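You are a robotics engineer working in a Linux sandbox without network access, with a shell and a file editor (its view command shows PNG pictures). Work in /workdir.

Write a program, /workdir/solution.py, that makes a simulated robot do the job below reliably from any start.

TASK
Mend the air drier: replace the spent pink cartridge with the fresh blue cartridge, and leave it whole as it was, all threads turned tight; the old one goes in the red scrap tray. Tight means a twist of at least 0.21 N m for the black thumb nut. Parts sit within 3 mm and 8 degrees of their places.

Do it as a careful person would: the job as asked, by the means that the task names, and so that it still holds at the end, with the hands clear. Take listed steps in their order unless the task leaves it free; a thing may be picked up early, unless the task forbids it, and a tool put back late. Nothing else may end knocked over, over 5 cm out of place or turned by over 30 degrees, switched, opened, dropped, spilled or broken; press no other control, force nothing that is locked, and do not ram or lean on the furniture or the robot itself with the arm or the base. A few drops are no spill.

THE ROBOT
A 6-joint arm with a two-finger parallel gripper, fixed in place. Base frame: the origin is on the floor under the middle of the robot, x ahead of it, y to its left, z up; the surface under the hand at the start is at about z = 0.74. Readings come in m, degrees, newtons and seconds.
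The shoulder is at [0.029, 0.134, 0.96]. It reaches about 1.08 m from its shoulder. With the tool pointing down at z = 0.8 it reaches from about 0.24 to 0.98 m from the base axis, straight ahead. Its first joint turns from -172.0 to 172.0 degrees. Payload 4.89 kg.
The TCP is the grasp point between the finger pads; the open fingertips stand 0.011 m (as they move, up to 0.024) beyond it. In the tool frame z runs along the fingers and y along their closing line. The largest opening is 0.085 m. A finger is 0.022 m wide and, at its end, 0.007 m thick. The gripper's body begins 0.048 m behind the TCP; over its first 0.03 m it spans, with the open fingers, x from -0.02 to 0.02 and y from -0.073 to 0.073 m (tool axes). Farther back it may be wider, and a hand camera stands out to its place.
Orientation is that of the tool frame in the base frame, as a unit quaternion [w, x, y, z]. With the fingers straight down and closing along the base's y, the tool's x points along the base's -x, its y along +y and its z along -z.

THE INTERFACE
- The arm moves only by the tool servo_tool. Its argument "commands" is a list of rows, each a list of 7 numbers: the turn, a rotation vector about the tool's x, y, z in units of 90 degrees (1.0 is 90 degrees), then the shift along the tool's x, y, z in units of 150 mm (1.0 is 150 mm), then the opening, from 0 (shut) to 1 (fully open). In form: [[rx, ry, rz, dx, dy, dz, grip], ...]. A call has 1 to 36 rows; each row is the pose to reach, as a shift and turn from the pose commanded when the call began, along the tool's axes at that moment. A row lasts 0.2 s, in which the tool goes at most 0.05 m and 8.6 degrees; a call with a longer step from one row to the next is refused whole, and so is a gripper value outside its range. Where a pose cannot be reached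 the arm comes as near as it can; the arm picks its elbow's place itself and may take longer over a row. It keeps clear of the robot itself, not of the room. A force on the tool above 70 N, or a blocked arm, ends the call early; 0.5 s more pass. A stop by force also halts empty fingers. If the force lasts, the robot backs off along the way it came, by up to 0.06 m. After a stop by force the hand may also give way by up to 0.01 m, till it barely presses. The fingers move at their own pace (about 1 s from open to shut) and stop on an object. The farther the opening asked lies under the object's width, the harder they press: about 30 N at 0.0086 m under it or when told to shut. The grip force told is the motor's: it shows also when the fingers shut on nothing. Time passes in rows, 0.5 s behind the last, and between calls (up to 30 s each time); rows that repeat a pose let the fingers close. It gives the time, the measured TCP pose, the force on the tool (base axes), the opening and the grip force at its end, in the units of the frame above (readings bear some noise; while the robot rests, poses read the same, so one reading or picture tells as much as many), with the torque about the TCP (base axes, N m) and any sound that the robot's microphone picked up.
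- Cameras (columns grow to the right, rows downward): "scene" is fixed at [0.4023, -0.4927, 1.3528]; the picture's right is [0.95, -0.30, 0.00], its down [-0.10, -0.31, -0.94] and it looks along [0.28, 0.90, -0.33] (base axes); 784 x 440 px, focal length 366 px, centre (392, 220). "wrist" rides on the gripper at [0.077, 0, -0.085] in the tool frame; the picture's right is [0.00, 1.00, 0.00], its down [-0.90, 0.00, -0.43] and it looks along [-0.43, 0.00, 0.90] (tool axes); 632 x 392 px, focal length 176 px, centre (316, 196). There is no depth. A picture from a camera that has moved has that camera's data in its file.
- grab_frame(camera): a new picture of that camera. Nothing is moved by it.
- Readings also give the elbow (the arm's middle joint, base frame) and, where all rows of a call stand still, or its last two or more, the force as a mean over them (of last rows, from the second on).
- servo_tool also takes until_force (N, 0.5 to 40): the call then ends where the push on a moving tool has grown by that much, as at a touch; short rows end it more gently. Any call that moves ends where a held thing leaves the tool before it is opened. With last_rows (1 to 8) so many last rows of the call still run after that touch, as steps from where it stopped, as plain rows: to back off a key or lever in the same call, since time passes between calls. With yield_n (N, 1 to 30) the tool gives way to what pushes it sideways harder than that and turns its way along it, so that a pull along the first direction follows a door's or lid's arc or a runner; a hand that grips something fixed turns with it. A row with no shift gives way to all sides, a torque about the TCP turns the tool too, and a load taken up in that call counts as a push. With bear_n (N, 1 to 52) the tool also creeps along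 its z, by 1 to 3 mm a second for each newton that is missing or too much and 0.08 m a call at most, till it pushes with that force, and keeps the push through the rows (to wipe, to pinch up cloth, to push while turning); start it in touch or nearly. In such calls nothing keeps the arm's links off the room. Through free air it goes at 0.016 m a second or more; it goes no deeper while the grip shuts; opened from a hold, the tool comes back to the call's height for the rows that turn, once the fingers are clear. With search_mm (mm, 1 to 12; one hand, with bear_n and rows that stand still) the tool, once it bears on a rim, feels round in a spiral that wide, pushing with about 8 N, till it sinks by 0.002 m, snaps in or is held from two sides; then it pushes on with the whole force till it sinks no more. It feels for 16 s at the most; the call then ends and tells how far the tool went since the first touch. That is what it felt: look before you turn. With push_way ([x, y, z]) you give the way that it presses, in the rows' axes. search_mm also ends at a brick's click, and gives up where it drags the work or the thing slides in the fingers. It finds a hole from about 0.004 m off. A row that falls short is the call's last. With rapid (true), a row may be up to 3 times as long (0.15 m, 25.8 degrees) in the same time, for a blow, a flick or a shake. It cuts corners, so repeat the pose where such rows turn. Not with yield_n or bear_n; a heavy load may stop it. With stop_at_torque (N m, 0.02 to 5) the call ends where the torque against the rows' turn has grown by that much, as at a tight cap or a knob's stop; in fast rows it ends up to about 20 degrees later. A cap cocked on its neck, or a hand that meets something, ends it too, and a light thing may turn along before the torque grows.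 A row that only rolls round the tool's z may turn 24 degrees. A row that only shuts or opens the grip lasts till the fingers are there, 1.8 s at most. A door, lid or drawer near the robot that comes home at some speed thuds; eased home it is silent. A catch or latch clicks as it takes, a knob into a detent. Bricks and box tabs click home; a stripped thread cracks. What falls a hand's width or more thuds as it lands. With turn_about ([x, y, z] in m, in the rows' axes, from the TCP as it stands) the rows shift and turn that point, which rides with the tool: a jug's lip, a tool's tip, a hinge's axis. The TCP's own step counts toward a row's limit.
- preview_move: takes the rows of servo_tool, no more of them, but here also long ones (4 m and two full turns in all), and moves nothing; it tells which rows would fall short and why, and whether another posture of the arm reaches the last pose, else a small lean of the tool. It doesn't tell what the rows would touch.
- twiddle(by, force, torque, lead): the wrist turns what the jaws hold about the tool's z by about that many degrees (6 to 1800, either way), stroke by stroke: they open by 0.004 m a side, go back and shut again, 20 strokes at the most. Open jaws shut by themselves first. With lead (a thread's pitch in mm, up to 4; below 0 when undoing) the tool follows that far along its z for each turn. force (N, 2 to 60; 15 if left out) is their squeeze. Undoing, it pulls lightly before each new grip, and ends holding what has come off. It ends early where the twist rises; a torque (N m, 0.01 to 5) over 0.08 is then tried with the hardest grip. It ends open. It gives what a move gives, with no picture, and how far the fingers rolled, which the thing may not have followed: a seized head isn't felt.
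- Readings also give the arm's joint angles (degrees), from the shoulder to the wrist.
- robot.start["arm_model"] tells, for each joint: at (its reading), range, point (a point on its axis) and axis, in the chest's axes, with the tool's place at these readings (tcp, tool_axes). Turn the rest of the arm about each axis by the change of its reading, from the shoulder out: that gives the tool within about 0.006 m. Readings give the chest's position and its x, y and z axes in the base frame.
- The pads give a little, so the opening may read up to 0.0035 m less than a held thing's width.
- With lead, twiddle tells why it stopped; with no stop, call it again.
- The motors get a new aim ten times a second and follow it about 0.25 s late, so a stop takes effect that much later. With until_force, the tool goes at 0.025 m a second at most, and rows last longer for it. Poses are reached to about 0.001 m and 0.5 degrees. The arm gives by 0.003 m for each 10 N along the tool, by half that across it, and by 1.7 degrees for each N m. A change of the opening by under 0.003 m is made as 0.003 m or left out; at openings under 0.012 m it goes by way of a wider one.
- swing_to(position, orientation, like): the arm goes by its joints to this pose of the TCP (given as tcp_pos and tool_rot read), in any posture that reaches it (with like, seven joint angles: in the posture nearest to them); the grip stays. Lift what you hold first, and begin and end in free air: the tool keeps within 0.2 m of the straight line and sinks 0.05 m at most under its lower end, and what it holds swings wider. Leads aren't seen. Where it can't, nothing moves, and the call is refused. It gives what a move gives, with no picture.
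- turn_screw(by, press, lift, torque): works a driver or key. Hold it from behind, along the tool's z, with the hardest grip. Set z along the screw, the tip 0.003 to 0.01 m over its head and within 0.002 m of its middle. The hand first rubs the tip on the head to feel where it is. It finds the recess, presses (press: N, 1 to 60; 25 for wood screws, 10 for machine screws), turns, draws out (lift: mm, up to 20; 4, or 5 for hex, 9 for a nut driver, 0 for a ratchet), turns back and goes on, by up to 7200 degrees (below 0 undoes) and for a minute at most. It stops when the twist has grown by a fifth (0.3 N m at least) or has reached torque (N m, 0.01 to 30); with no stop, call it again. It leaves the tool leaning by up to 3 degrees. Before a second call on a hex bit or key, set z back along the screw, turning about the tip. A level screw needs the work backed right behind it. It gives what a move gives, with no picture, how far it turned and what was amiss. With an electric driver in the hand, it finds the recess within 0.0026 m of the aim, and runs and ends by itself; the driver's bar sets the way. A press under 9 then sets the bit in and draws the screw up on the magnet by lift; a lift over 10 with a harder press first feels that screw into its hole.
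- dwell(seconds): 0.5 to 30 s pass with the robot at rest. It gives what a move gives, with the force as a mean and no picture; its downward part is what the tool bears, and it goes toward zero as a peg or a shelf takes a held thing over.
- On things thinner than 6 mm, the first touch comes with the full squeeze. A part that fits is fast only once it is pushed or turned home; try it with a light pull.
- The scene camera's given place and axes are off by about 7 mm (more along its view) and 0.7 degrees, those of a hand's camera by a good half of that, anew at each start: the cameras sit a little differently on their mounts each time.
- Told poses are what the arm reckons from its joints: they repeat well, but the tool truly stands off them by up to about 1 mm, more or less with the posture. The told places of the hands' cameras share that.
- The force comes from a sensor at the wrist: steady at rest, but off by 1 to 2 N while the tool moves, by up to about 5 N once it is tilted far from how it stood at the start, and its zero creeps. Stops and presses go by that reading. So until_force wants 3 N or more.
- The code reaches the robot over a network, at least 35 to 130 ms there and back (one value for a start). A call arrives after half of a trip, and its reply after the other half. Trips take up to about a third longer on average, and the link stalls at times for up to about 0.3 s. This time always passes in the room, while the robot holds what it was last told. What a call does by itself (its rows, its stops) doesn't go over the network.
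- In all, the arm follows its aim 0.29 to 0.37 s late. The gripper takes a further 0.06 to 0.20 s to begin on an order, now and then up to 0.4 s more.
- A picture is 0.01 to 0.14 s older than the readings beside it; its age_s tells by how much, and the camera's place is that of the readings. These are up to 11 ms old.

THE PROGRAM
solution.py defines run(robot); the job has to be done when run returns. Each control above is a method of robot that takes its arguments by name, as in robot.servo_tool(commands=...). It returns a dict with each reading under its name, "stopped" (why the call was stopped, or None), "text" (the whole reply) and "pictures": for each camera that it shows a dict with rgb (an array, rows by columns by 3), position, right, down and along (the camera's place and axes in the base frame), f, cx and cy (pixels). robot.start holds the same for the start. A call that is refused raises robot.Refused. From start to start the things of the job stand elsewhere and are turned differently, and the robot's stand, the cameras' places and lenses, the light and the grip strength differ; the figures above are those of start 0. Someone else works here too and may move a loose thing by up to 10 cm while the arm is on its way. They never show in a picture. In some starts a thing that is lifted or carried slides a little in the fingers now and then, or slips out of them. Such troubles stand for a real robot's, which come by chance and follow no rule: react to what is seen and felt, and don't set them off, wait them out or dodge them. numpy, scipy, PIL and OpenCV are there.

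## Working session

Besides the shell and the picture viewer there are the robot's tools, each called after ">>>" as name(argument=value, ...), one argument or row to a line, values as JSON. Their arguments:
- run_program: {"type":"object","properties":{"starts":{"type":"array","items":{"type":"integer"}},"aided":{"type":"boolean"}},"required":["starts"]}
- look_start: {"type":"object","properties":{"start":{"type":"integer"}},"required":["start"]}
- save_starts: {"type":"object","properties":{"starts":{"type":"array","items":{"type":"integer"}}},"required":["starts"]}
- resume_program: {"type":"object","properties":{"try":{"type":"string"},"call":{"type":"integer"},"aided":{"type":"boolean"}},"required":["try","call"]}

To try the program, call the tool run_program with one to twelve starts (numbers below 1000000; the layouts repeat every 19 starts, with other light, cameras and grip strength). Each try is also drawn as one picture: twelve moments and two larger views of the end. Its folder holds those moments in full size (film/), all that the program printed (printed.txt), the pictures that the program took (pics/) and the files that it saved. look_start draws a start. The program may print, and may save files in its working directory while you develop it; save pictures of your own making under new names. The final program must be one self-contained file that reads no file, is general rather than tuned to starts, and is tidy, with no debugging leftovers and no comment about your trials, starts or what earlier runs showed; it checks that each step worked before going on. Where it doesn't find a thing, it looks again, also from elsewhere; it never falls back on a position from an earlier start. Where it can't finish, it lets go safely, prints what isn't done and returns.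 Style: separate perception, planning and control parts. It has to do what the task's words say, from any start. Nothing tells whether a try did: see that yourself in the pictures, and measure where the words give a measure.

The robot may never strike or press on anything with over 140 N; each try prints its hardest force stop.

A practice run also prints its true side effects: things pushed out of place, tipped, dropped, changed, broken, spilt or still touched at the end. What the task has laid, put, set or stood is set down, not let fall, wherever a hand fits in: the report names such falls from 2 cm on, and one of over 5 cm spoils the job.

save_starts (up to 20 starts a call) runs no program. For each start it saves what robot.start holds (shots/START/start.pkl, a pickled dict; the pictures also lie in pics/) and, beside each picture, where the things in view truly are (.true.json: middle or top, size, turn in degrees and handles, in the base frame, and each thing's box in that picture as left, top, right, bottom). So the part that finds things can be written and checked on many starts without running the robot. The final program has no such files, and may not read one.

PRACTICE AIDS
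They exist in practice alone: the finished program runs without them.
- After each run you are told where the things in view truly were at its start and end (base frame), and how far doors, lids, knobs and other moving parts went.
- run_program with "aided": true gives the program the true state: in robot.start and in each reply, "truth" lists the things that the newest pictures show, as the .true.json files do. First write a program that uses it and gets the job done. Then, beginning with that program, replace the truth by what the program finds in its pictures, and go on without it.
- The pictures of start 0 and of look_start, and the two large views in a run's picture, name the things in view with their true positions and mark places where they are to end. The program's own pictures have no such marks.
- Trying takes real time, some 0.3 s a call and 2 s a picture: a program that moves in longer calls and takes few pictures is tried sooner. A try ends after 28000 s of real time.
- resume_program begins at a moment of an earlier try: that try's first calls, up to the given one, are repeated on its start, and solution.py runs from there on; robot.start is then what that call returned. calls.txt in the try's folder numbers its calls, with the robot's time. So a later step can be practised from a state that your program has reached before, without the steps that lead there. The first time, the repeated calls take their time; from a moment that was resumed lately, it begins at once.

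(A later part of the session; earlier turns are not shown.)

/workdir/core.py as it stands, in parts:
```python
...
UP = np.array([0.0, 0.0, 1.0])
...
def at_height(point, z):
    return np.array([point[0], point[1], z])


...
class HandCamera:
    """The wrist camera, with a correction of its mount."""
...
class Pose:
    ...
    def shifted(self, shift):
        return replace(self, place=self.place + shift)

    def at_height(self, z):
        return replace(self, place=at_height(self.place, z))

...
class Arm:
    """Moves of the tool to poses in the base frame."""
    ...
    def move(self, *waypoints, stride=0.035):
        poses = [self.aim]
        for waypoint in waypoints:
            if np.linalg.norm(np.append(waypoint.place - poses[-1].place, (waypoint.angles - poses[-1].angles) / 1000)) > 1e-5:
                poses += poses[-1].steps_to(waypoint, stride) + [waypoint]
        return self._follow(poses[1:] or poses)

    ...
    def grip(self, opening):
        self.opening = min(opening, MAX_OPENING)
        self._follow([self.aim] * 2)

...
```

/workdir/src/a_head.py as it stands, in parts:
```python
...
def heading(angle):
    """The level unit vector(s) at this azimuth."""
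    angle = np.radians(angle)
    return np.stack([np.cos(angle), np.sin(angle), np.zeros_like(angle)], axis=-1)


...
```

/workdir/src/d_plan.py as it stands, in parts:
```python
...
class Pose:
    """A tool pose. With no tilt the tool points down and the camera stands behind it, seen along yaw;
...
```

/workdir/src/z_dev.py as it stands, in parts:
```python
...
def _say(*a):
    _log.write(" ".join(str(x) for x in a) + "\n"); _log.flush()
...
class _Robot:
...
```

```bash
cd /workdir && cut -c1-260 runs/008_start0/dev.txt
```

```text
1 t=2.4 survey>spot_drier>swing_over>move [0.5431, 0.3534, 1.0998] [23.  -0.1  0. ] F [-0.2, 0.2, 0.5] w 0.0853 0.2 
      T [('seal', (0.668, 0.41, 0.77), 0), ('blue', (0.562, 0.534, 0.782), 0), ('hood', (0.668, 0.41, 0.828), 0), ('nut', (0.668, 0.41, 0.895), 0), ('pink', (0.668, 0.41, 0.828), 0), ('tray', (0.688, 0.12, 0.755), 0)]
2 <module>>survey>spot_drier>look PIC wrist
3 t=4.5 _run_code><module>>survey>move [0.651, 0.4046, 1.0] [23.5 -0.   0. ] F [0.0, 0.3, 0.1] w 0.0853 0.1 
4 _run_code><module>>survey>look PIC wrist
5 t=8.0 _run_code><module>>survey>move [0.6274, 0.4762, 0.9396] [ 1.235e+02 -1.000e-01  1.000e-01] F [0.1, 0.0, 0.4] w 0.0853 0.1 
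6 _run_code><module>>survey>look PIC wrist
7 t=10.6 _run_code><module>>survey>move [0.6703, 0.4115, 0.9403] [1.836e+02 2.000e-01 1.000e-01] F [0.0, 1.0, 0.3] w 0.0853 0.0 
8 _run_code><module>>survey>look PIC wrist
9 t=17.9 _run_code><module>>survey>move [0.6699, 0.4119, 0.9402] [-66.5   0.1   0.1] F [-0.1, 0.5, 0.0] w 0.0853 0.2 
10 _run_code><module>>survey>look PIC wrist
11 t=21.3 _run_code><module>>survey>move [0.6695, 0.4121, 0.9397] [23.7  0.   0.2] F [-0.1, 0.0, 0.5] w 0.0853 0.0 
12 _run_code><module>>survey>look PIC wrist
13 t=22.5 <module>>survey>touch_nut>move [0.668, 0.4103, 0.9497] [23.5  0.   0.2] F [0.0, 0.2, 0.0] w 0.0853 0.0 
14 t=24.8 <module>>survey>touch_nut>grip [0.6678, 0.4094, 0.9501] [23.5  0.   0.2] F [-0.2, 0.4, -0.24] w 0.0 24.1 
15 t=27.2 <module>>survey>touch_nut>feel [0.6681, 0.4092, 0.9293] [23.5  0.   0.2] F [-0.9, 0.1, 3.1] w 0.0 24.0 stopped in row 10: TOUCH
16 t=28.3 <module>>survey>touch_nut>move [0.6672, 0.4104, 0.95] [23.5  0.2 -0.5] F [-0.1, 0.3, 0.0] w 0.0 24.2 
17 t=30.5 <module>>unscrew>travel>move [0.6687, 0.4102, 0.9465] [23.5 -0.2 -0.2] F [0.1, 0.3, 0.5] w 0.0 24.5 
18 t=32.4 _run_code><module>>unscrew>grip [0.6686, 0.4102, 0.9465] [23.5 -0.2 -0.2] F [-0.02, 0.27, 0.33] w 0.0499 0.1 
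19 t=34.8 _run_code><module>>unscrew>feel [0.6681, 0.4105, 0.9126] [23.5 -0.2 -0.2] F [0.4, 0.3, 0.8] w 0.0499 0.0 
20 t=102.4 _run_code><module>>unscrew>twiddle [0.6685, 0.4095, 0.9175] [173.    0.3  -0.7] F [-0.47, 0.25, 0.45] w 0.048 0.0 fingers rolled: -870.0 | strokes: 6
      T [('nut', (0.668, 0.41, 0.898), 0)]
21 t=165.5 _run_code><module>>unscrew>twiddle [0.6684, 0.4097, 0.9197] [173.2   0.5  -0.3] F [-0.17, 0.16, 0.21] w 0.048 0.1 fingers rolled: -720.0 | strokes: 5
      T [('nut', (0.668, 0.41, 0.9), 0)]
22 t=227.2 _run_code><module>>unscrew>twiddle [0.669, 0.4101, 0.9277] [1.739e+02 6.000e-01 1.000e-01] F [-0.4, 0.8, -0.6] w 0.0319 30.0 fingers rolled: -720.0 | strokes: 5 | stopped: it has come off its thread and is still held
      T [('nut', (0.669, 0.41, 0.908), 1)]
23 t=229.1 _run_code><module>>unscrew>move [0.6686, 0.4099, 0.9475] [1.739e+02 6.000e-01 1.000e-01] F [-0.3, 1.0, -0.3] w 0.0319 30.0 
      T [('nut', (0.668, 0.41, 0.928), 1)]
24 <module>>park>refresh>look PIC wrist
25 t=235.1 park>set_down>travel>move [0.5125, 0.3892, 0.7844] [28.1  0.4  0. ] F [-0.4, 1.1, 0.6] w 0.0319 30.0 
      T [('nut', (0.512, 0.389, 0.765), 1)]
26 t=237.1 <module>>park>set_down>feel [0.5131, 0.3893, 0.7699] [28.1  0.4  0. ] F [-0.5, 0.9, 1.3] w 0.0319 29.8 stopped in row 7: TOUCH
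      T [('nut', (0.513, 0.389, 0.75), 1)]
27 t=238.5 park>set_down>release>grip [0.5131, 0.3893, 0.7699] [27.7  0.5  0. ] F [-0.28, 1.25, 0.79] w 0.0508 0.2 
      T [('nut', (0.513, 0.389, 0.75), 0)]
28 t=240.0 park>set_down>release>move [0.5124, 0.3894, 0.819] [27.7  0.5  0. ] F [-0.5, 0.8, -0.3] w 0.0508 0.0 
29 t=242.8 <module>>take_off>travel>move [0.6675, 0.4096, 0.9438] [23.4 -0.   0. ] F [-0.8, 0.9, 0.4] w 0.0508 0.2 
30 t=244.4 _run_code><module>>take_off>grip [0.6674, 0.4096, 0.9438] [23.4  0.1 -0. ] F [-0.88, 0.78, 0.36] w 0.076 0.0 
31 t=245.7 <module>>take_off>take>move [0.6675, 0.4095, 0.9153] [23.4  0.1 -0. ] F [-0.2, 0.8, 0.8] w 0.076 0.0 
32 t=248.5 <module>>take_off>take>feel [0.6678, 0.4098, 0.8735] [23.4  0.1 -0. ] F [-0.2, 0.8, 0.4] w 0.076 0.0 
33 t=250.5 <module>>take_off>take>grip [0.6678, 0.4097, 0.8735] [23.4  0.1 -0. ] F [-0.27, 0.7, 0.68] w 0.0561 29.6 
      T [('hood', (0.668, 0.41, 0.829), 0)]
34 t=253.3 _run_code><module>>take_off>move [0.6675, 0.4102, 1.0112] [23.4  0.1 -0. ] F [-0.6, 0.6, -1.4] w 0.0561 29.4 
      T [('hood', (0.668, 0.41, 0.966), 0)]
35 <module>>park>refresh>look PIC wrist
      T [('pad', (0.668, 0.41, 0.874), 0)]
36 t=257.4 park>set_down>travel>move [0.5323, 0.2399, 0.8563] [12.1 -0.1 -0.2] F [-0.2, 0.6, -0.2] w 0.0561 29.6 
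      T [('hood', (0.533, 0.24, 0.811), 0)]
37 t=259.5 <module>>park>set_down>feel [0.533, 0.2394, 0.8417] [12.2 -0.  -0.1] F [-0.4, 0.2, 0.9] w 0.0561 29.7 stopped in row 8: TOUCH
      T [('hood', (0.533, 0.24, 0.797), 0)]
38 t=260.9 park>set_down>release>grip [0.533, 0.2394, 0.8417] [12.2 -0.  -0.1] F [-0.51, 0.47, 0.73] w 0.0763 0.0 
39 t=262.5 park>set_down>release>move [0.5326, 0.2396, 0.9087] [12.2 -0.  -0.1] F [-0.6, 0.9, -0.5] w 0.0763 0.1 
40 t=264.9 <module>>take_off>travel>move [0.6672, 0.4109, 0.9435] [23.5  0.2 -0. ] F [-0.8, 0.7, 0.0] w 0.0763 0.1 
41 t=266.3 _run_code><module>>take_off>grip [0.6671, 0.4106, 0.9442] [23.5  0.1 -0. ] F [-0.41, 0.72, -0.07] w 0.0623 0.0 
42 t=267.5 <module>>take_off>take>move [0.6679, 0.4098, 0.9095] [23.5  0.1 -0. ] F [-0.5, 1.5, 0.4] w 0.0623 0.1 
43 t=269.0 <module>>take_off>take>feel [0.668, 0.4101, 0.896] [23.5  0.1 -0. ] F [-0.2, 0.8, 0.9] w 0.0623 0.2 
44 t=270.6 <module>>take_off>take>grip [0.6681, 0.4099, 0.8958] [23.5  0.1 -0. ] F [-0.06, 0.49, 1.19] w 0.0353 4.2 
      T [('pad', (0.668, 0.41, 0.875), 0)]
45 t=272.0 _run_code><module>>take_off>move [0.6677, 0.4098, 0.9351] [23.5  0.1 -0. ] F [-0.5, 1.0, -0.3] w 0.0353 4.5 
      T [('pad', (0.668, 0.41, 0.913), 1)]
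46 <module>>park>refresh>look PIC wrist
      T [('pad', (0.668, 0.41, 0.781), 0)]
47 t=276.0 park>set_down>travel>move [0.7225, 0.28, 0.7797] [-17.7   0.1  -0.2] F [-0.2, 0.8, 0.6] w 0.0353 5.2 
      T [('pad', (0.722, 0.28, 0.757), 1)]
48 t=277.9 <module>>park>set_down>feel [0.7225, 0.2798, 0.7666] [-17.7   0.1  -0.2] F [-0.5, 0.6, 0.6] w 0.0353 4.9 stopped in row 7: TOUCH
      T [('pad', (0.722, 0.28, 0.745), 0)]
49 t=279.5 park>set_down>release>grip [0.7225, 0.2798, 0.7666] [-17.7   0.1  -0.2] F [-0.49, 0.57, 0.53] w 0.062 0.1 
      T [('pad', (0.722, 0.28, 0.744), 0)]
50 t=280.8 park>set_down>release>move [0.7226, 0.2799, 0.8061] [-17.7  -0.2  -0.1] F [-0.3, 1.0, -0.4] w 0.062 0.2 
51 t=283.8 <module>>take_off>travel>move [0.6689, 0.4096, 0.9434] [23.4 -0.3  0.3] F [-0.1, 0.2, 0.0] w 0.062 0.1 
52 t=284.8 _run_code><module>>take_off>grip [0.669, 0.4094, 0.9436] [23.3 -0.2  0.3] F [-0.31, 0.27, 0.08] w 0.062 0.1 
53 t=286.3 <module>>take_off>take>move [0.6683, 0.4098, 0.9012] [23.3  0.1 -0. ] F [-0.4, 1.2, 0.6] w 0.062 0.0 
54 t=289.1 <module>>take_off>take>feel [0.6684, 0.41, 0.8605] [23.3  0.1 -0. ] F [-0.3, 0.6, 0.6] w 0.062 0.1 
55 t=290.7 <module>>take_off>take>grip [0.6683, 0.41, 0.8606] [23.3  0.1 -0. ] F [-0.23, 0.48, 0.67] w 0.0418 29.4 
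56 t=293.3 _run_code><module>>take_off>move [0.6682, 0.4095, 0.9845] [23.3  0.1 -0. ] F [-0.3, 1.1, -1.3] w 0.0418 29.4 
      T [('pink', (0.668, 0.409, 0.952), 0)]
57 t=297.4 <module>>scrap>travel>move [0.7182, 0.1173, 0.8875] [-1.5 -0.1 -0. ] F [-0.6, 1.0, -1.0] w 0.0418 28.7 
      T [('pink', (0.718, 0.117, 0.855), 0)]
58 _run_code><module>>scrap>look PIC wrist
59 t=298.9 scrap>set_down>travel>move [0.6884, 0.1217, 0.8329] [-1.  -0.1  0.1] F [0.0, 0.8, -0.6] w 0.0418 29.7 
      T [('pink', (0.688, 0.122, 0.8), 0)]
60 t=300.8 <module>>scrap>set_down>feel [0.6884, 0.1218, 0.8186] [-1.  -0.1  0.1] F [-0.1, 1.0, 0.6] w 0.0418 29.0 stopped in row 7: TOUCH
      T [('pink', (0.688, 0.122, 0.786), 0)]
61 t=302.2 scrap>set_down>release>grip [0.6884, 0.1218, 0.8186] [-1.  -0.1  0.1] F [-0.4, 0.88, 0.42] w 0.0623 0.1 
62 t=303.9 scrap>set_down>release>move [0.6876, 0.122, 0.8839] [-1.   0.1  0.1] F [-0.4, 1.0, -0.6] w 0.0623 0.1 
63 >put_on>fetch>refresh>look PIC wrist
64 t=305.5 <module>>put_on>fetch>grip [0.6875, 0.122, 0.8839] [-1.   0.1  0.1] F [-0.37, 1.06, -0.53] w 0.0704 0.1 
65 t=309.3 put_on>fetch>travel>move [0.5624, 0.536, 0.8797] [36.   0.2 -0.2] F [-0.5, 0.9, 0.5] w 0.0704 0.0 
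66 >put_on>fetch>refresh>look PIC wrist
67 t=310.9 put_on>fetch>take>move [0.5629, 0.5347, 0.8543] [36.   0.2 -0.2] F [-0.3, 1.1, 0.4] w 0.0704 0.1 
68 t=313.7 put_on>fetch>take>feel [0.5625, 0.5349, 0.8146] [36.5 -0.1  0.1] F [-0.4, 0.8, 0.7] w 0.0704 0.1 
69 t=315.9 put_on>fetch>take>grip [0.5625, 0.5348, 0.8147] [36.5 -0.1  0.1] F [-0.36, 0.83, 0.72] w 0.0418 29.4 
70 t=317.3 <module>>put_on>fetch>move [0.5622, 0.5346, 0.8395] [36.5 -0.1  0.1] F [0.1, 0.9, -0.8] w 0.0418 29.0 
      T [('blue', (0.561, 0.534, 0.807), 0)]
71 t=320.8 put_on>slide_on>travel>move [0.6683, 0.4098, 0.9846] [23.4 -0.  -0.2] F [-0.3, 0.9, -0.5] w 0.0418 28.9 
      T [('blue', (0.667, 0.409, 0.952), 0)]
72 <module>>put_on>slide_on>look PIC wrist
73 t=328.2 <module>>put_on>slide_on>feel [0.6688, 0.4104, 0.8608] [23.4 -0.2 -0.2] F [-0.5, 1.1, -1.1] w 0.0418 29.1 stopped in row 33: TOUCH
      T [('blue', (0.668, 0.41, 0.828), 0)]
74 t=329.7 _run_code><module>>put_on>grip [0.6687, 0.4103, 0.8609] [23.4 -0.  -0.2] F [-0.43, 1.1, -0.38] w 0.062 0.2 
75 t=331.5 _run_code><module>>put_on>move [0.668, 0.4093, 0.9432] [23.4 -0.  -0.2] F [-0.4, 0.6, -0.6] w 0.062 0.0 
76 >put_on>fetch>refresh>look PIC wrist
77 t=332.9 <module>>put_on>fetch>grip [0.668, 0.4094, 0.9431] [23.4 -0.2 -0.2] F [-0.29, 0.74, -0.68] w 0.0701 0.0 
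78 t=335.8 put_on>fetch>travel>move [0.7231, 0.2784, 0.8035] [57.   0.4  0. ] F [-0.5, 1.0, 0.3] w 0.0701 0.0 
79 >put_on>fetch>refresh>look PIC wrist
80 t=337.3 put_on>fetch>take>move [0.7227, 0.2809, 0.7786] [57.   0.4  0. ] F [-0.4, 0.8, 0.5] w 0.0701 0.0 
81 t=338.7 put_on>fetch>take>feel [0.7228, 0.2807, 0.7644] [57.  0.  0.] F [0.0, 1.3, 0.7] w 0.0701 0.1 
82 t=340.9 put_on>fetch>take>grip [0.723, 0.2808, 0.765] [57.  0.  0.] F [-0.29, 1.07, 0.91] w 0.0347 4.6 
      T [('pad', (0.722, 0.28, 0.745), 0)]
83 t=342.3 <module>>put_on>fetch>move [0.7229, 0.2811, 0.7899] [57.  -0.1 -0.1] F [-0.1, 1.3, -0.6] w 0.0347 4.5 
      T [('pad', (0.722, 0.28, 0.769), 0)]
84 t=345.8 put_on>slide_on>travel>move [0.6682, 0.4095, 0.9352] [23.7 -0.2  0.4] F [-0.4, 1.0, 0.3] w 0.0347 5.1 
      T [('pad', (0.667, 0.409, 0.914), 0)]
85 <module>>put_on>slide_on>look PIC wrist
86 t=348.2 <module>>put_on>slide_on>feel [0.6686, 0.41, 0.9097] [23.5 -0.1  0.2] F [0.1, 1.2, -0.2] w 0.0347 4.3 stopped in row 9: TOUCH
      T [('pad', (0.667, 0.41, 0.889), 0)]
87 t=354.5 <module>>put_on>slide_on>search [0.6691, 0.4103, 0.8951] [23.7 -0.2  0.4] F [-0.39, 1.36, 2.54] w 0.0347 4.6 the tool went since the first touch: [0.0005, 0.0003, -0.0095] | stopped in row 3: it sank and bears again, or is held from two sides; the c
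      T [('pad', (0.668, 0.41, 0.874), 0)]
88 t=355.6 <module>>put_on>slide_on>feel [0.6691, 0.4103, 0.895] [23.7 -0.2  0.4] F [0.0, 1.4, 1.0] w 0.0347 4.5 stopped in row 2: TOUCH
      T [('pad', (0.668, 0.41, 0.875), 0)]
89 t=357.0 _run_code><module>>put_on>grip [0.6691, 0.4103, 0.895] [23.7 -0.2  0.4] F [-0.47, 0.99, 0.78] w 0.0617 0.0 
      T [('pad', (0.668, 0.41, 0.874), 0)]
90 t=358.4 _run_code><module>>put_on>move [0.6692, 0.4104, 0.9431] [23.7 -0.2  0.4] F [-0.4, 0.7, -0.3] w 0.0617 0.0 
91 >put_on>fetch>refresh>look PIC wrist
92 t=360.0 <module>>put_on>fetch>grip [0.6692, 0.4104, 0.943] [23.7 -0.2  0.4] F [-0.38, 0.84, -0.32] w 0.0849 0.1 
93 t=362.3 put_on>fetch>travel>move [0.5338, 0.2391, 0.9084] [12.2 -0.1 -0.1] F [0.2, 1.6, 0.6] w 0.0849 0.0 
94 >put_on>fetch>refresh>look PIC wrist
95 t=363.8 put_on>fetch>take>move [0.5335, 0.2392, 0.8835] [12.2 -0.1 -0.1] F [-0.6, 1.1, 0.8] w 0.0849 0.1 
96 t=366.6 put_on>fetch>take>feel [0.5332, 0.2392, 0.8412] [12.2 -0.1 -0.1] F [-0.6, 1.0, 0.7] w 0.0849 0.1 
97 t=368.8 put_on>fetch>take>grip [0.5332, 0.2392, 0.8412] [12.2 -0.1 -0.1] F [-0.44, 0.85, 0.79] w 0.0561 29.7 
      T [('hood', (0.533, 0.239, 0.797), 0)]
98 t=370.2 <module>>put_on>fetch>move [0.533, 0.2391, 0.8661] [12.2 -0.1 -0.1] F [-0.4, 0.9, -1.3] w 0.0561 29.7 
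      T [('hood', (0.533, 0.239, 0.821), 0)]
99 t=374.1 put_on>slide_on>travel>move [0.6673, 0.4092, 1.0115] [23.3  0.3 -0.1] F [-0.2, 1.0, -0.3] w 0.0561 29.6 
      T [('hood', (0.668, 0.41, 0.967), 0)]
100 <module>>put_on>slide_on>look PIC wrist
101 t=382.1 <module>>put_on>slide_on>feel [0.668, 0.41, 0.8733] [23.3  0.3 -0.1] F [-0.4, 1.0, 0.9] w 0.0561 29.8 stopped in row 36: TOUCH
      T [('hood', (0.668, 0.41, 0.829), 0)]
102 t=383.6 _run_code><module>>put_on>grip [0.668, 0.41, 0.8733] [23.3  0.3 -0.1] F [-0.51, 1.02, 0.73] w 0.0763 0.0 
      T [('hood', (0.669, 0.41, 0.829), 0)]
103 t=385.2 _run_code><module>>put_on>move [0.6678, 0.4092, 0.9432] [23.3  0.3 -0.1] F [-0.4, 1.0, 0.4] w 0.0763 0.0 
104 >screw_on>fetch>refresh>look PIC wrist
105 t=386.8 <module>>screw_on>fetch>grip [0.6678, 0.4092, 0.9431] [23.3  0.3 -0.1] F [-0.42, 1.03, 0.36] w 0.0592 0.1 
106 t=389.7 screw_on>fetch>travel>move [0.5124, 0.3903, 0.8159] [27.8 -0.2 -0.1] F [-0.2, 1.1, 0.4] w 0.0592 0.1 
107 >screw_on>fetch>refresh>look PIC wrist
      T [('pad', (0.668, 0.41, 0.781), 0)]
108 t=391.2 screw_on>fetch>take>move [0.5127, 0.3896, 0.7907] [27.8 -0.2 -0.1] F [-0.1, 0.9, 0.7] w 0.0592 0.1 
109 t=393.2 screw_on>fetch>take>feel [0.5133, 0.3893, 0.7663] [27.8 -0.2 -0.1] F [-0.5, 0.9, 0.6] w 0.0592 0.1 
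110 t=394.9 screw_on>fetch>take>grip [0.5132, 0.3885, 0.7664] [27.8  0.1  0.1] F [-0.44, 1.0, 0.55] w 0.0316 29.5 
111 t=396.3 <module>>screw_on>fetch>move [0.5131, 0.3888, 0.7915] [27.8  0.1  0.1] F [-0.4, 0.8, -0.4] w 0.0316 29.8 
      T [('nut', (0.513, 0.389, 0.775), 0)]
112 t=399.4 screw_on>slide_on>travel>move [0.6679, 0.4096, 0.9362] [23.8 -0.2  0.3] F [-0.9, 1.2, -0.3] w 0.0316 29.1 
      T [('nut', (0.668, 0.41, 0.92), 1)]
113 <module>>screw_on>slide_on>look PIC wrist
114 t=401.4 <module>>screw_on>slide_on>feel [0.6683, 0.4099, 0.9187] [23.8 -0.2  0.3] F [-0.3, 0.6, 0.9] w 0.0316 29.9 stopped in row 6: TOUCH
      T [('nut', (0.668, 0.41, 0.902), 0)]
115 t=467.8 _run_code><module>>screw_on>twiddle [0.6682, 0.4103, 0.9163] [-1.264e+02 -2.000e-01 -1.000e-01] F [-0.89, 0.83, 0.54] w 0.0477 0.1 fingers rolled: 1050.0 | strokes: 7
      T [('nut', (0.668, 0.41, 0.899), 0)]
116 t=531.3 _run_code><module>>screw_on>twiddle [0.6683, 0.4103, 0.915] [-126.5   -0.4    1. ] F [-0.84, 0.99, 0.29] w 0.048 0.1 fingers rolled: 900.0 | strokes: 6
      T [('nut', (0.668, 0.41, 0.896), 0)]
117 t=568.0 _run_code><module>>screw_on>twiddle [0.6684, 0.41, 0.9147] [23.8  0.1 -0.6] F [-0.8, 1.3, 0.14] w 0.0477 0.1 fingers rolled: 230.0 | strokes: 4 | stopped: the twist at the wrist rose to the torque asked for
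      T [('hood', (0.669, 0.41, 0.828), 0), ('nut', (0.668, 0.41, 0.895), 0)]
118 t=569.4 _run_code><module>>screw_on>move [0.6681, 0.4101, 0.9547] [23.8  0.1 -0.6] F [-1.0, 1.0, -0.2] w 0.0477 0.0 
119 t=570.5 <module>>screw_on>touch_nut>move [0.6683, 0.4102, 0.9505] [23.8  0.1  0.1] F [-0.3, 1.0, 0.2] w 0.0477 0.0 
120 t=572.3 <module>>screw_on>touch_nut>grip [0.6683, 0.4101, 0.9506] [23.8  0.1  0.1] F [-0.39, 1.04, 0.13] w 0.0 24.1 
121 t=574.8 <module>>screw_on>touch_nut>feel [0.6679, 0.4103, 0.9288] [23.8  0.   0.1] F [-1.0, 0.9, 0.9] w 0.0 24.2 stopped in row 10: TOUCH
122 t=575.8 <module>>screw_on>touch_nut>move [0.668, 0.4096, 0.95] [23.2 -0.1 -0.3] F [-1.3, 1.0, 0.1] w 0.0 23.9 
123 t=577.9 _run_module_as_main>_run_code><module>>move [0.5387, 0.3547, 1.0996] [23.2 -0.1 -0.3] F [-0.8, 1.0, -0.1] w 0.0 24.0 
drier [0.66799647 0.40989932 0.7403    ] corr [-3.74285586  0.07312313  5.89451168  0.26985764 -0.0149502   0.52904058] cpu 6.42666334
```

```bash
cd /workdir && for s in 1 2 5; do tail -n 16 runs/008_start$s/dev.txt | cut -c1-260; echo; done
```

```text
36 t=265.9 park>set_down>travel>move [0.8378, -0.0518, 0.8562] [-13.9   0.2   0.1] F [-0.2, 0.0, -0.2] w 0.056 38.2 
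      T [('hood', (0.838, -0.052, 0.812), 0)]
37 t=268.1 <module>>park>set_down>feel [0.8374, -0.0518, 0.8412] [-13.9   0.2   0. ] F [-0.1, -0.2, 0.9] w 0.056 37.6 stopped in row 8: TOUCH
      T [('hood', (0.838, -0.052, 0.797), 0)]
38 t=269.6 park>set_down>release>grip [0.8374, -0.0518, 0.8412] [-13.9   0.2   0. ] F [-0.25, 0.02, 0.9] w 0.076 0.1 
39 t=271.3 park>set_down>release>move [0.8377, -0.0516, 0.9083] [-13.9   0.2   0. ] F [-0.5, 0.0, 0.3] w 0.076 0.1 
40 t=273.2 <module>>take_off>travel>move [0.7978, -0.2178, 0.9429] [-26.2  -0.1  -0.1] F [-0.1, 0.6, 0.6] w 0.076 0.0 
41 t=274.7 _run_code><module>>take_off>grip [0.7978, -0.2176, 0.9429] [-26.1  -0.1  -0.1] F [-0.32, 0.48, 0.38] w 0.062 0.0 
42 t=276.0 <module>>take_off>take>move [0.798, -0.2175, 0.9082] [-26.1  -0.1  -0.1] F [0.0, 0.2, 0.7] w 0.062 0.0 
43 t=277.5 <module>>take_off>take>feel [0.7971, -0.2172, 0.8947] [-26.7  -0.1  -0.1] F [-0.2, 0.1, 1.0] w 0.062 0.1 
44 t=279.2 <module>>take_off>take>grip [0.7973, -0.2171, 0.8955] [-26.7  -0.1  -0.1] F [0.1, 0.73, 1.73] w 0.0348 4.8 
      T [('pad', (0.798, -0.218, 0.875), 0)]
45 t=280.3 _run_code><module>>take_off>move [0.7972, -0.2172, 0.9347] [-26.7   0.   -0.1] F [-0.4, 0.2, 0.4] w 0.0331 0.1 stopped in row 4: the held thing left the tool; the commanded pose is now the measured one
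      T [('pad', (0.798, -0.218, 0.874), 0)]
SETBACK the felt pad has left the fingers
drier [ 0.79720793 -0.21701085  0.7398    ] corr [-2.13129592  2.09170236  6.70677526  0.07876703  0.32122642 -0.41073939] cpu 3.377442781

35 <module>>park>refresh>look PIC wrist
      T [('pad', (0.618, 0.41, 0.874), 0), ('hood', (0.618, 0.411, 0.965), 0)]
36 t=263.4 park>set_down>travel>move [0.4426, 0.5152, 0.8569] [41.5 -0.  -0.1] F [0.1, 0.1, -1.2] w 0.0561 37.3 
      T [('hood', (0.443, 0.515, 0.811), 0)]
37 t=265.5 <module>>park>set_down>feel [0.4426, 0.5153, 0.8419] [41.5 -0.1  0. ] F [0.1, 0.2, 0.0] w 0.0561 36.7 stopped in row 8: TOUCH
      T [('hood', (0.443, 0.515, 0.797), 0)]
38 t=267.0 park>set_down>release>grip [0.4426, 0.5153, 0.8419] [41.5 -0.1  0. ] F [0.04, 0.23, -0.15] w 0.0759 0.1 
39 t=268.7 park>set_down>release>move [0.4424, 0.5152, 0.9089] [41.5 -0.1  0. ] F [0.2, 0.2, -1.2] w 0.0759 0.1 
40 t=270.9 <module>>take_off>travel>move [0.6181, 0.4095, 0.9439] [25.2  0.2 -0. ] F [-0.8, 0.2, -0.5] w 0.0759 0.0 
41 t=272.4 _run_code><module>>take_off>grip [0.618, 0.4097, 0.9439] [25.2  0.2 -0. ] F [-0.78, 0.23, -0.52] w 0.062 0.2 
42 t=273.7 <module>>take_off>take>move [0.618, 0.41, 0.9093] [25.2  0.1 -0. ] F [-0.2, -0.1, 0.1] w 0.062 0.0 
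43 t=275.2 <module>>take_off>take>feel [0.6182, 0.41, 0.8957] [25.2  0.1 -0. ] F [-0.2, 0.2, 0.0] w 0.062 0.0 
44 t=276.9 <module>>take_off>take>grip [0.6181, 0.4101, 0.8962] [25.2  0.1  0.1] F [-0.2, 0.45, 0.8] w 0.0348 5.2 
45 t=278.1 _run_code><module>>take_off>move [0.6182, 0.4102, 0.9355] [25.2  0.2 -0. ] F [0.0, 0.2, -1.1] w 0.0332 0.1 stopped in row 4: the held thing left the tool; the commanded pose is now the measured one
SETBACK the felt pad has left the fingers
drier [0.61798046 0.41031133 0.7405    ] corr [-0.66640923  0.27430878 -2.04684875  0.00438085  0.15649787  0.24059023] cpu 3.564865738

35 <module>>park>refresh>look PIC wrist
      T [('pad', (0.324, 0.762, 0.874), 0)]
36 t=266.1 park>set_down>travel>move [0.1578, 0.8028, 0.8547] [73.5 -0.1 -0.1] F [-0.3, -0.5, -0.4] w 0.0554 34.6 
      T [('hood', (0.159, 0.803, 0.811), 0)]
37 t=268.3 <module>>park>set_down>feel [0.1584, 0.8025, 0.8406] [73.5 -0.   0. ] F [-0.2, -0.4, 0.2] w 0.0554 34.4 stopped in row 8: TOUCH
      T [('hood', (0.159, 0.802, 0.797), 0)]
38 t=269.8 park>set_down>release>grip [0.1584, 0.8026, 0.8406] [73.5 -0.1 -0.1] F [-0.31, -0.34, 0.66] w 0.076 0.0 
39 t=271.5 park>set_down>release>move [0.1583, 0.8024, 0.9077] [73.5 -0.1 -0.1] F [-0.4, -0.7, 0.0] w 0.076 0.1 
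40 t=273.5 <module>>take_off>travel>move [0.323, 0.7627, 0.9418] [61.5  0.1  0.2] F [-0.2, -0.9, 0.1] w 0.076 0.0 
41 t=275.0 _run_code><module>>take_off>grip [0.3227, 0.7628, 0.9418] [61.5  0.1  0.1] F [-0.39, -0.57, 0.02] w 0.0619 0.0 
42 t=276.4 <module>>take_off>take>move [0.3227, 0.7626, 0.908] [61.5  0.1  0.1] F [0.1, 0.0, 0.2] w 0.0619 0.1 
43 t=277.9 <module>>take_off>take>feel [0.3234, 0.7629, 0.8943] [61.5  0.1  0.1] F [0.4, -0.4, 1.0] w 0.0619 0.0 
44 t=279.6 <module>>take_off>take>grip [0.3235, 0.763, 0.8951] [61.5  0.1  0.1] F [0.18, 0.05, 2.02] w 0.0349 5.3 
45 t=280.8 _run_code><module>>take_off>move [0.3226, 0.7621, 0.9337] [61.5  0.  -0.2] F [-0.6, -0.9, 0.3] w 0.0328 0.0 stopped in row 4: the held thing left the tool; the commanded pose is now the measured one
SETBACK the felt pad has left the fingers
drier [0.32309269 0.76246218 0.7391    ] corr [ 0.28659428  3.01372128 -3.88229576 -0.50306984 -0.00592958  0.20352718] cpu 3.50317071
```

View /workdir/runs/008_start0/film.png

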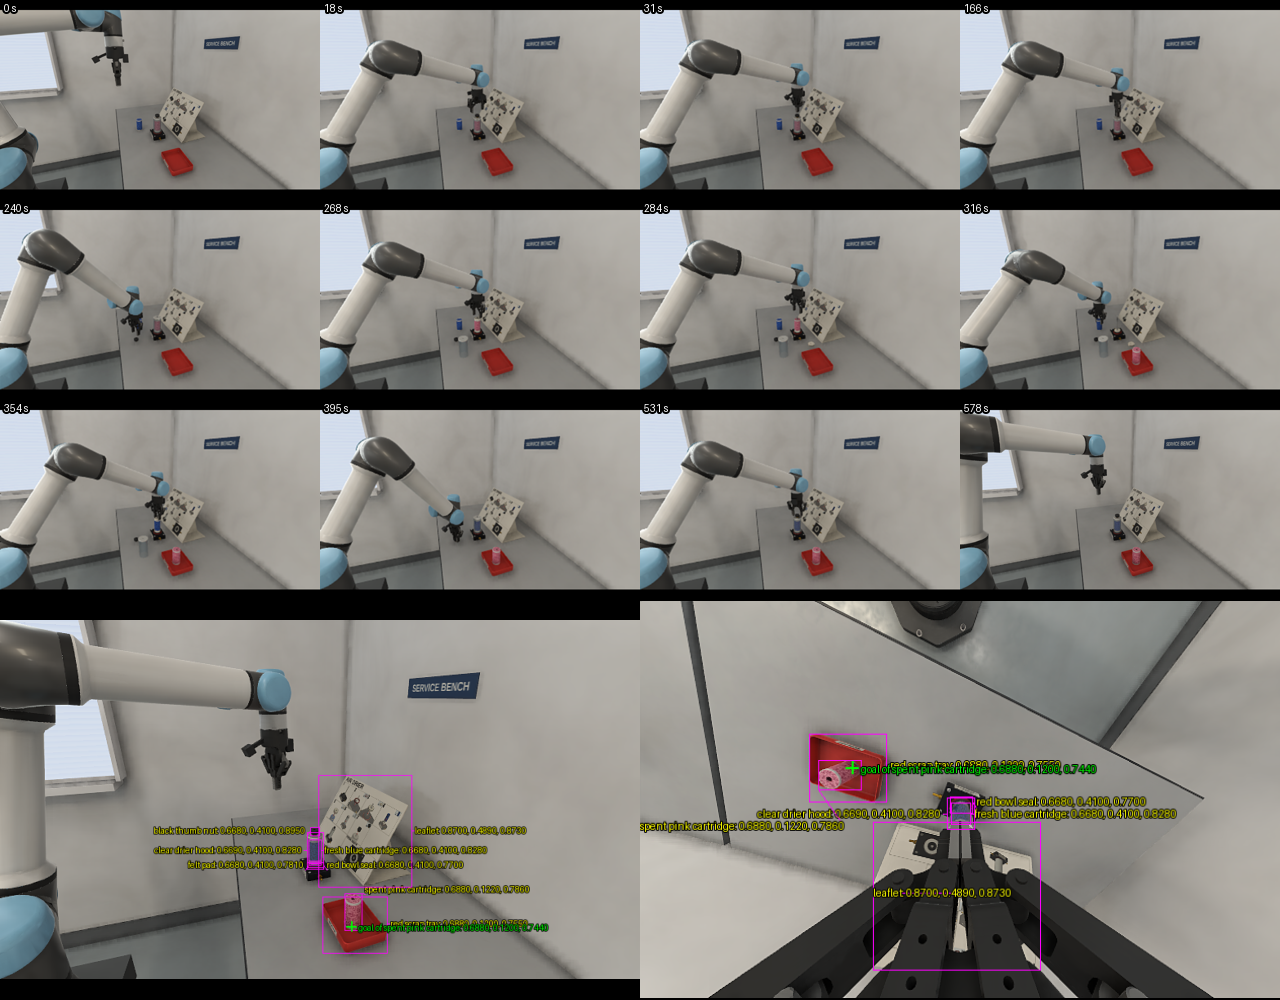

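```bash
cd /workdir && cat runs/008_start2/calls.txt | sed -n 38,48p | cut -c1-200; cat > exp.sh <<'EOF'
#!/bin/bash
# usage: exp.sh file.py  -> solution.py = core + dev + experiment
cd /workdir
cat src/[a-y]_*.py > core.py
cat core.py src/z_dev.py "$1" > solution.py
python3 -c "import solution"
EOF
chmod +x exp.sh
mkdir -p exp
cat > exp/e1.py <<'EOF'

def run(robot):
    r = _Robot(robot)
    arm = Arm(r)
    class J: pass
    r.job = J(); r.job.camera = HandCamera(); r.job.grasp = None; r.job.scene = None
    def truth():
        t = r.grab_frame(camera="wrist")["truth"]
        _say([x for x in t if x["name"] == "felt pad"])
    base = arm.aim
    for z, sq, stride in ((0.8957, 0.033, 0.003), (0.8957, 0.033, 0.015), (0.894, 0.033, 0.015), (0.8935, 0.036, 0.015), (0.8957, 0.037, 0.015)):
        _say("=== trial", z, sq, stride)
        arm.grip(0.062)
        arm.move(base.at_height(z), stride=0.01)
        arm.grip(sq)
        if stride < 0.01:
            for k in range(6):
                arm.move(arm.aim.shifted(UP*0.003), stride=stride)
        else:
            arm.move(arm.aim.shifted(UP*0.015), stride=stride)
        arm.move(base.at_height(z+0.001), stride=0.005)
    _pickle.dump(_shots, open("shots.pkl", "wb"))
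EOF
./exp.sh exp/e1.py
```

```text
38 267.0 s servo_tool
39 268.7 s servo_tool
40 270.9 s servo_tool
41 272.4 s servo_tool
42 273.7 s servo_tool
43 275.2 s servo_tool
44 276.9 s servo_tool
45 278.1 s servo_tool
```

>>> resume_program(
  try="008_start2",
  call=43,
  aided=true,
)

```text
start 2: the program ran to its end; ended at 318 s after 30 calls; force stops 0; side effects: drier pad2 is still touched; picture: runs/009_start2/film.png
truly, at the start (base frame, m): red bowl seal middle [0.618, 0.41, 0.77], turned -90.0 degrees; fresh blue cartridge middle [0.582, 0.551, 0.782], turned 160.0 degrees; clear drier hood middle [0.618, 0.41, 0.828], turned -90.0 degrees; black thumb nut middle [0.618, 0.41, 0.895], turned -90.0 degrees; spent pink cartridge middle [0.618, 0.41, 0.828], turned -90.0 degrees; drier scrap top [0.638, 0.12, 0.744], turned -87.0 degrees
truly, at the end (base frame, m): red bowl seal middle [0.618, 0.41, 0.77], turned -90.0 degrees; felt pad middle [0.618, 0.41, 0.781], turned -90.0 degrees; fresh blue cartridge middle [0.582, 0.551, 0.782], turned 160.0 degrees; felt pad middle [0.618, 0.41, 0.875], turned -92.0 degrees; clear drier hood middle [0.443, 0.515, 0.797], turned -74.0 degrees; black thumb nut middle [0.473, 0.375, 0.75], turned -88.0 degrees; spent pink cartridge middle [0.618, 0.41, 0.828], turned -90.0 degrees; drier scrap top [0.638, 0.12, 0.744], turned -87.0 degrees; leaflet middle [0.876, 0.355, 0.873], turned -83.0 degrees; red scrap tray middle [0.638, 0.12, 0.755], turned -87.0 degrees
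```

```bash
cd /workdir && cut -c1-230 runs/009_start2/dev.txt
```

```text
=== trial 0.8957 0.033 0.003
1 t=276.3 _run_module_as_main>_run_code><module>>grip [0.618, 0.4097, 0.8956] [25.2  0.1 -0. ] F [-0.19, 0.12, -0.18] w 0.062 0.1 
      T [('seal', (0.618, 0.41, 0.77), 0), ('blue', (0.582, 0.551, 0.782), 0), ('hood', (0.443, 0.515, 0.797), 0), ('nut', (0.473, 0.375, 0.75), 0), ('pink', (0.618, 0.41, 0.828), 0), ('tray', (0.638, 0.12, 0.755), 0)]
2 t=277.4 _run_module_as_main>_run_code><module>>move [0.6181, 0.4097, 0.8956] [25.2  0.1 -0. ] F [-0.2, 0.1, -0.1] w 0.062 0.1 
3 t=279.1 _run_module_as_main>_run_code><module>>grip [0.618, 0.4101, 0.8965] [25.2  0.1 -0. ] F [-0.07, 0.48, 1.1] w 0.0348 5.0 
4 t=280.5 _run_module_as_main>_run_code><module>>move [0.6178, 0.41, 0.8978] [25.2  0.1 -0. ] F [0.1, 0.1, -2.3] w 0.0348 4.4 
5 t=281.8 _run_module_as_main>_run_code><module>>move [0.6178, 0.4102, 0.9007] [25.2  0.1 -0. ] F [0.1, 0.0, -2.5] w 0.0348 4.8 
6 t=283.1 _run_module_as_main>_run_code><module>>move [0.6179, 0.4099, 0.9036] [25.2  0.1 -0. ] F [-0.2, -0.1, -2.8] w 0.0348 4.8 
7 t=284.4 _run_module_as_main>_run_code><module>>move [0.618, 0.4102, 0.9081] [25.2  0.1 -0. ] F [0.0, 0.2, -1.0] w 0.0348 5.3 
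8 t=285.7 _run_module_as_main>_run_code><module>>move [0.6178, 0.4102, 0.9107] [25.2  0.1 -0. ] F [-0.4, 0.3, -0.8] w 0.0348 5.0 
9 t=287.0 _run_module_as_main>_run_code><module>>move [0.6179, 0.4102, 0.9138] [25.2  0.1 -0. ] F [-0.3, 0.4, -1.4] w 0.0348 5.1 
10 t=288.7 _run_module_as_main>_run_code><module>>move [0.6178, 0.4099, 0.8974] [25.2  0.1 -0. ] F [0.0, 0.1, 1.0] w 0.0348 5.7 
=== trial 0.8957 0.033 0.015
11 t=290.6 _run_module_as_main>_run_code><module>>grip [0.6178, 0.4099, 0.8973] [25.2  0.1 -0. ] F [-0.01, 0.03, -0.06] w 0.0625 0.1 
12 t=291.7 _run_module_as_main>_run_code><module>>move [0.6179, 0.4101, 0.8955] [25.2  0.1 -0. ] F [-0.3, 0.1, -0.4] w 0.0625 0.0 
13 t=293.4 _run_module_as_main>_run_code><module>>grip [0.6179, 0.41, 0.8956] [25.2  0.1 -0. ] F [-0.18, -0.09, -0.11] w 0.0352 4.9 
14 t=294.7 _run_module_as_main>_run_code><module>>move [0.6177, 0.4101, 0.9107] [25.2  0.1 -0. ] F [0.1, -0.3, -1.2] w 0.0352 4.7 
15 t=296.2 _run_module_as_main>_run_code><module>>move [0.6178, 0.4099, 0.8969] [25.2  0.1 -0. ] F [0.0, -0.2, 0.2] w 0.0352 4.5 
=== trial 0.894 0.033 0.015
16 t=297.7 _run_module_as_main>_run_code><module>>grip [0.6187, 0.4097, 0.8967] [25.2  0.1 -0. ] F [-0.02, 0.2, 0.07] w 0.062 0.0 
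17 t=298.9 _run_module_as_main>_run_code><module>>move [0.6179, 0.4099, 0.894] [25.2  0.1 -0. ] F [-0.1, -0.2, 0.1] w 0.0616 0.0 
18 t=300.6 _run_module_as_main>_run_code><module>>grip [0.6178, 0.41, 0.8945] [25.2  0.1 -0. ] F [-0.43, 0.31, 0.52] w 0.0343 5.6 
19 t=301.9 _run_module_as_main>_run_code><module>>move [0.6175, 0.4098, 0.9071] [25.2  0.   0. ] F [-1.1, -0.8, -6.4] w 0.0343 4.9 
20 t=303.4 _run_module_as_main>_run_code><module>>move [0.6186, 0.4103, 0.8996] [25.2  0.2  0.1] F [-1.8, 1.4, 7.1] w 0.0343 5.2 
=== trial 0.8935 0.036 0.015
21 t=305.5 _run_module_as_main>_run_code><module>>grip [0.6185, 0.4103, 0.8995] [25.2  0.3  0.2] F [-0.36, 0.17, -0.34] w 0.062 0.0 
22 t=306.6 _run_module_as_main>_run_code><module>>move [0.6186, 0.4094, 0.893] [25.2 -0.  -0.2] F [-0.1, 0.1, 0.2] w 0.062 0.0 
23 t=308.3 _run_module_as_main>_run_code><module>>grip [0.6184, 0.4098, 0.8934] [25.2 -0.  -0.2] F [-0.4, 1.08, 0.79] w 0.0367 2.1 
24 t=309.6 _run_module_as_main>_run_code><module>>move [0.6182, 0.4098, 0.9081] [25.2 -0.  -0.2] F [-0.1, -0.1, -1.0] w 0.0372 3.4 
25 t=311.1 _run_module_as_main>_run_code><module>>move [0.6179, 0.4099, 0.8946] [25.2 -0.  -0.2] F [-0.3, 0.3, -0.2] w 0.0372 2.7 
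=== trial 0.8957 0.037 0.015
26 t=312.6 _run_module_as_main>_run_code><module>>grip [0.6179, 0.4099, 0.8947] [25.2  0.3  0.2] F [0.08, 0.21, -0.28] w 0.062 0.2 
27 t=313.7 _run_module_as_main>_run_code><module>>move [0.6183, 0.4101, 0.8957] [25.2  0.3  0.2] F [0.3, 0.3, -0.5] w 0.062 0.2 
28 t=315.2 _run_module_as_main>_run_code><module>>grip [0.6182, 0.4101, 0.8962] [25.2  0.1 -0.2] F [-0.1, -0.1, 0.43] w 0.0376 2.2 
29 t=316.5 _run_module_as_main>_run_code><module>>move [0.618, 0.41, 0.9107] [25.2 -0.  -0.2] F [-0.2, -0.2, -1.1] w 0.0376 2.0 
30 t=318.1 _run_module_as_main>_run_code><module>>move [0.6179, 0.4098, 0.8971] [25.2  0.3  0.2] F [-0.2, 0.1, 0.0] w 0.0376 2.8 
```

```bash
cd /workdir && cat > exp/e1.py <<'EOF'

def run(robot):
    arm = Arm(robot)
    base = arm.aim
    c = np.array([0.618, 0.41, 0])
    rng = np.random.default_rng(1)
    offs = [(0,0),(0.4,0),(-0.4,0),(0,0.5),(0.8,0),(-0.8,0),(0,-1.0),(1.3,0), (-1.3,0)]
    for z, sq in ((0.8945, 0.033), (0.8945, 0.0365), (0.8935, 0.038), (0.896, 0.0365)):
        for dx, dy in offs:
            arm.grip(0.055)
            p = at_height(c, z) + (dx*heading(base.yaw) + dy*heading(base.yaw+90))/1000
            arm.move(Pose(p, base.yaw), stride=0.005)
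            arm.grip(sq)
            r0 = arm.reading
            out = []
            for dz in (0.006, 0.012):
                arm.move(arm.aim.shifted(UP*dz), stride=0.006)
                r = arm.reading
                out.append((r["ft_force"][2], r["grip_width"], r["finger_force"], bool(r["stopped"])))
            e = (np.array(r0["tcp_pos"]) - c)*1000
            _say(z, sq, (dx, dy), "err", np.round([e@heading(base.yaw), e@heading(base.yaw+90)],1), r0["tcp_pos"][2], r0["mean force"], r0["grip_width"], r0["finger_force"], out)
EOF
./exp.sh exp/e1.py
```

```text
(no output)
```

>>> resume_program(
  try="008_start2",
  call=43,
  aided=true,
)

```text
start 2: the program ran to its end; ended at 553 s after 180 calls; force stops 0; side effects: drier pad2 is still touched; picture: runs/010_start2/film.png
truly, at the start (base frame, m): red bowl seal middle [0.618, 0.41, 0.77], turned -90.0 degrees; fresh blue cartridge middle [0.582, 0.551, 0.782], turned 160.0 degrees; clear drier hood middle [0.618, 0.41, 0.828], turned -90.0 degrees; black thumb nut middle [0.618, 0.41, 0.895], turned -90.0 degrees; spent pink cartridge middle [0.618, 0.41, 0.828], turned -90.0 degrees; drier scrap top [0.638, 0.12, 0.744], turned -87.0 degrees
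truly, at the end (base frame, m): red bowl seal middle [0.618, 0.41, 0.77], turned -90.0 degrees; felt pad middle [0.618, 0.41, 0.781], turned -90.0 degrees; fresh blue cartridge middle [0.582, 0.551, 0.782], turned 160.0 degrees; felt pad middle [0.618, 0.41, 0.892], turned -98.0 degrees; clear drier hood middle [0.443, 0.515, 0.797], turned -74.0 degrees; black thumb nut middle [0.473, 0.375, 0.75], turned -88.0 degrees; spent pink cartridge middle [0.618, 0.41, 0.828], turned -90.0 degrees; drier scrap top [0.638, 0.12, 0.744], turned -87.0 degrees; leaflet middle [0.876, 0.355, 0.873], turned -83.0 degrees; red scrap tray middle [0.638, 0.12, 0.755], turned -87.0 degrees
```

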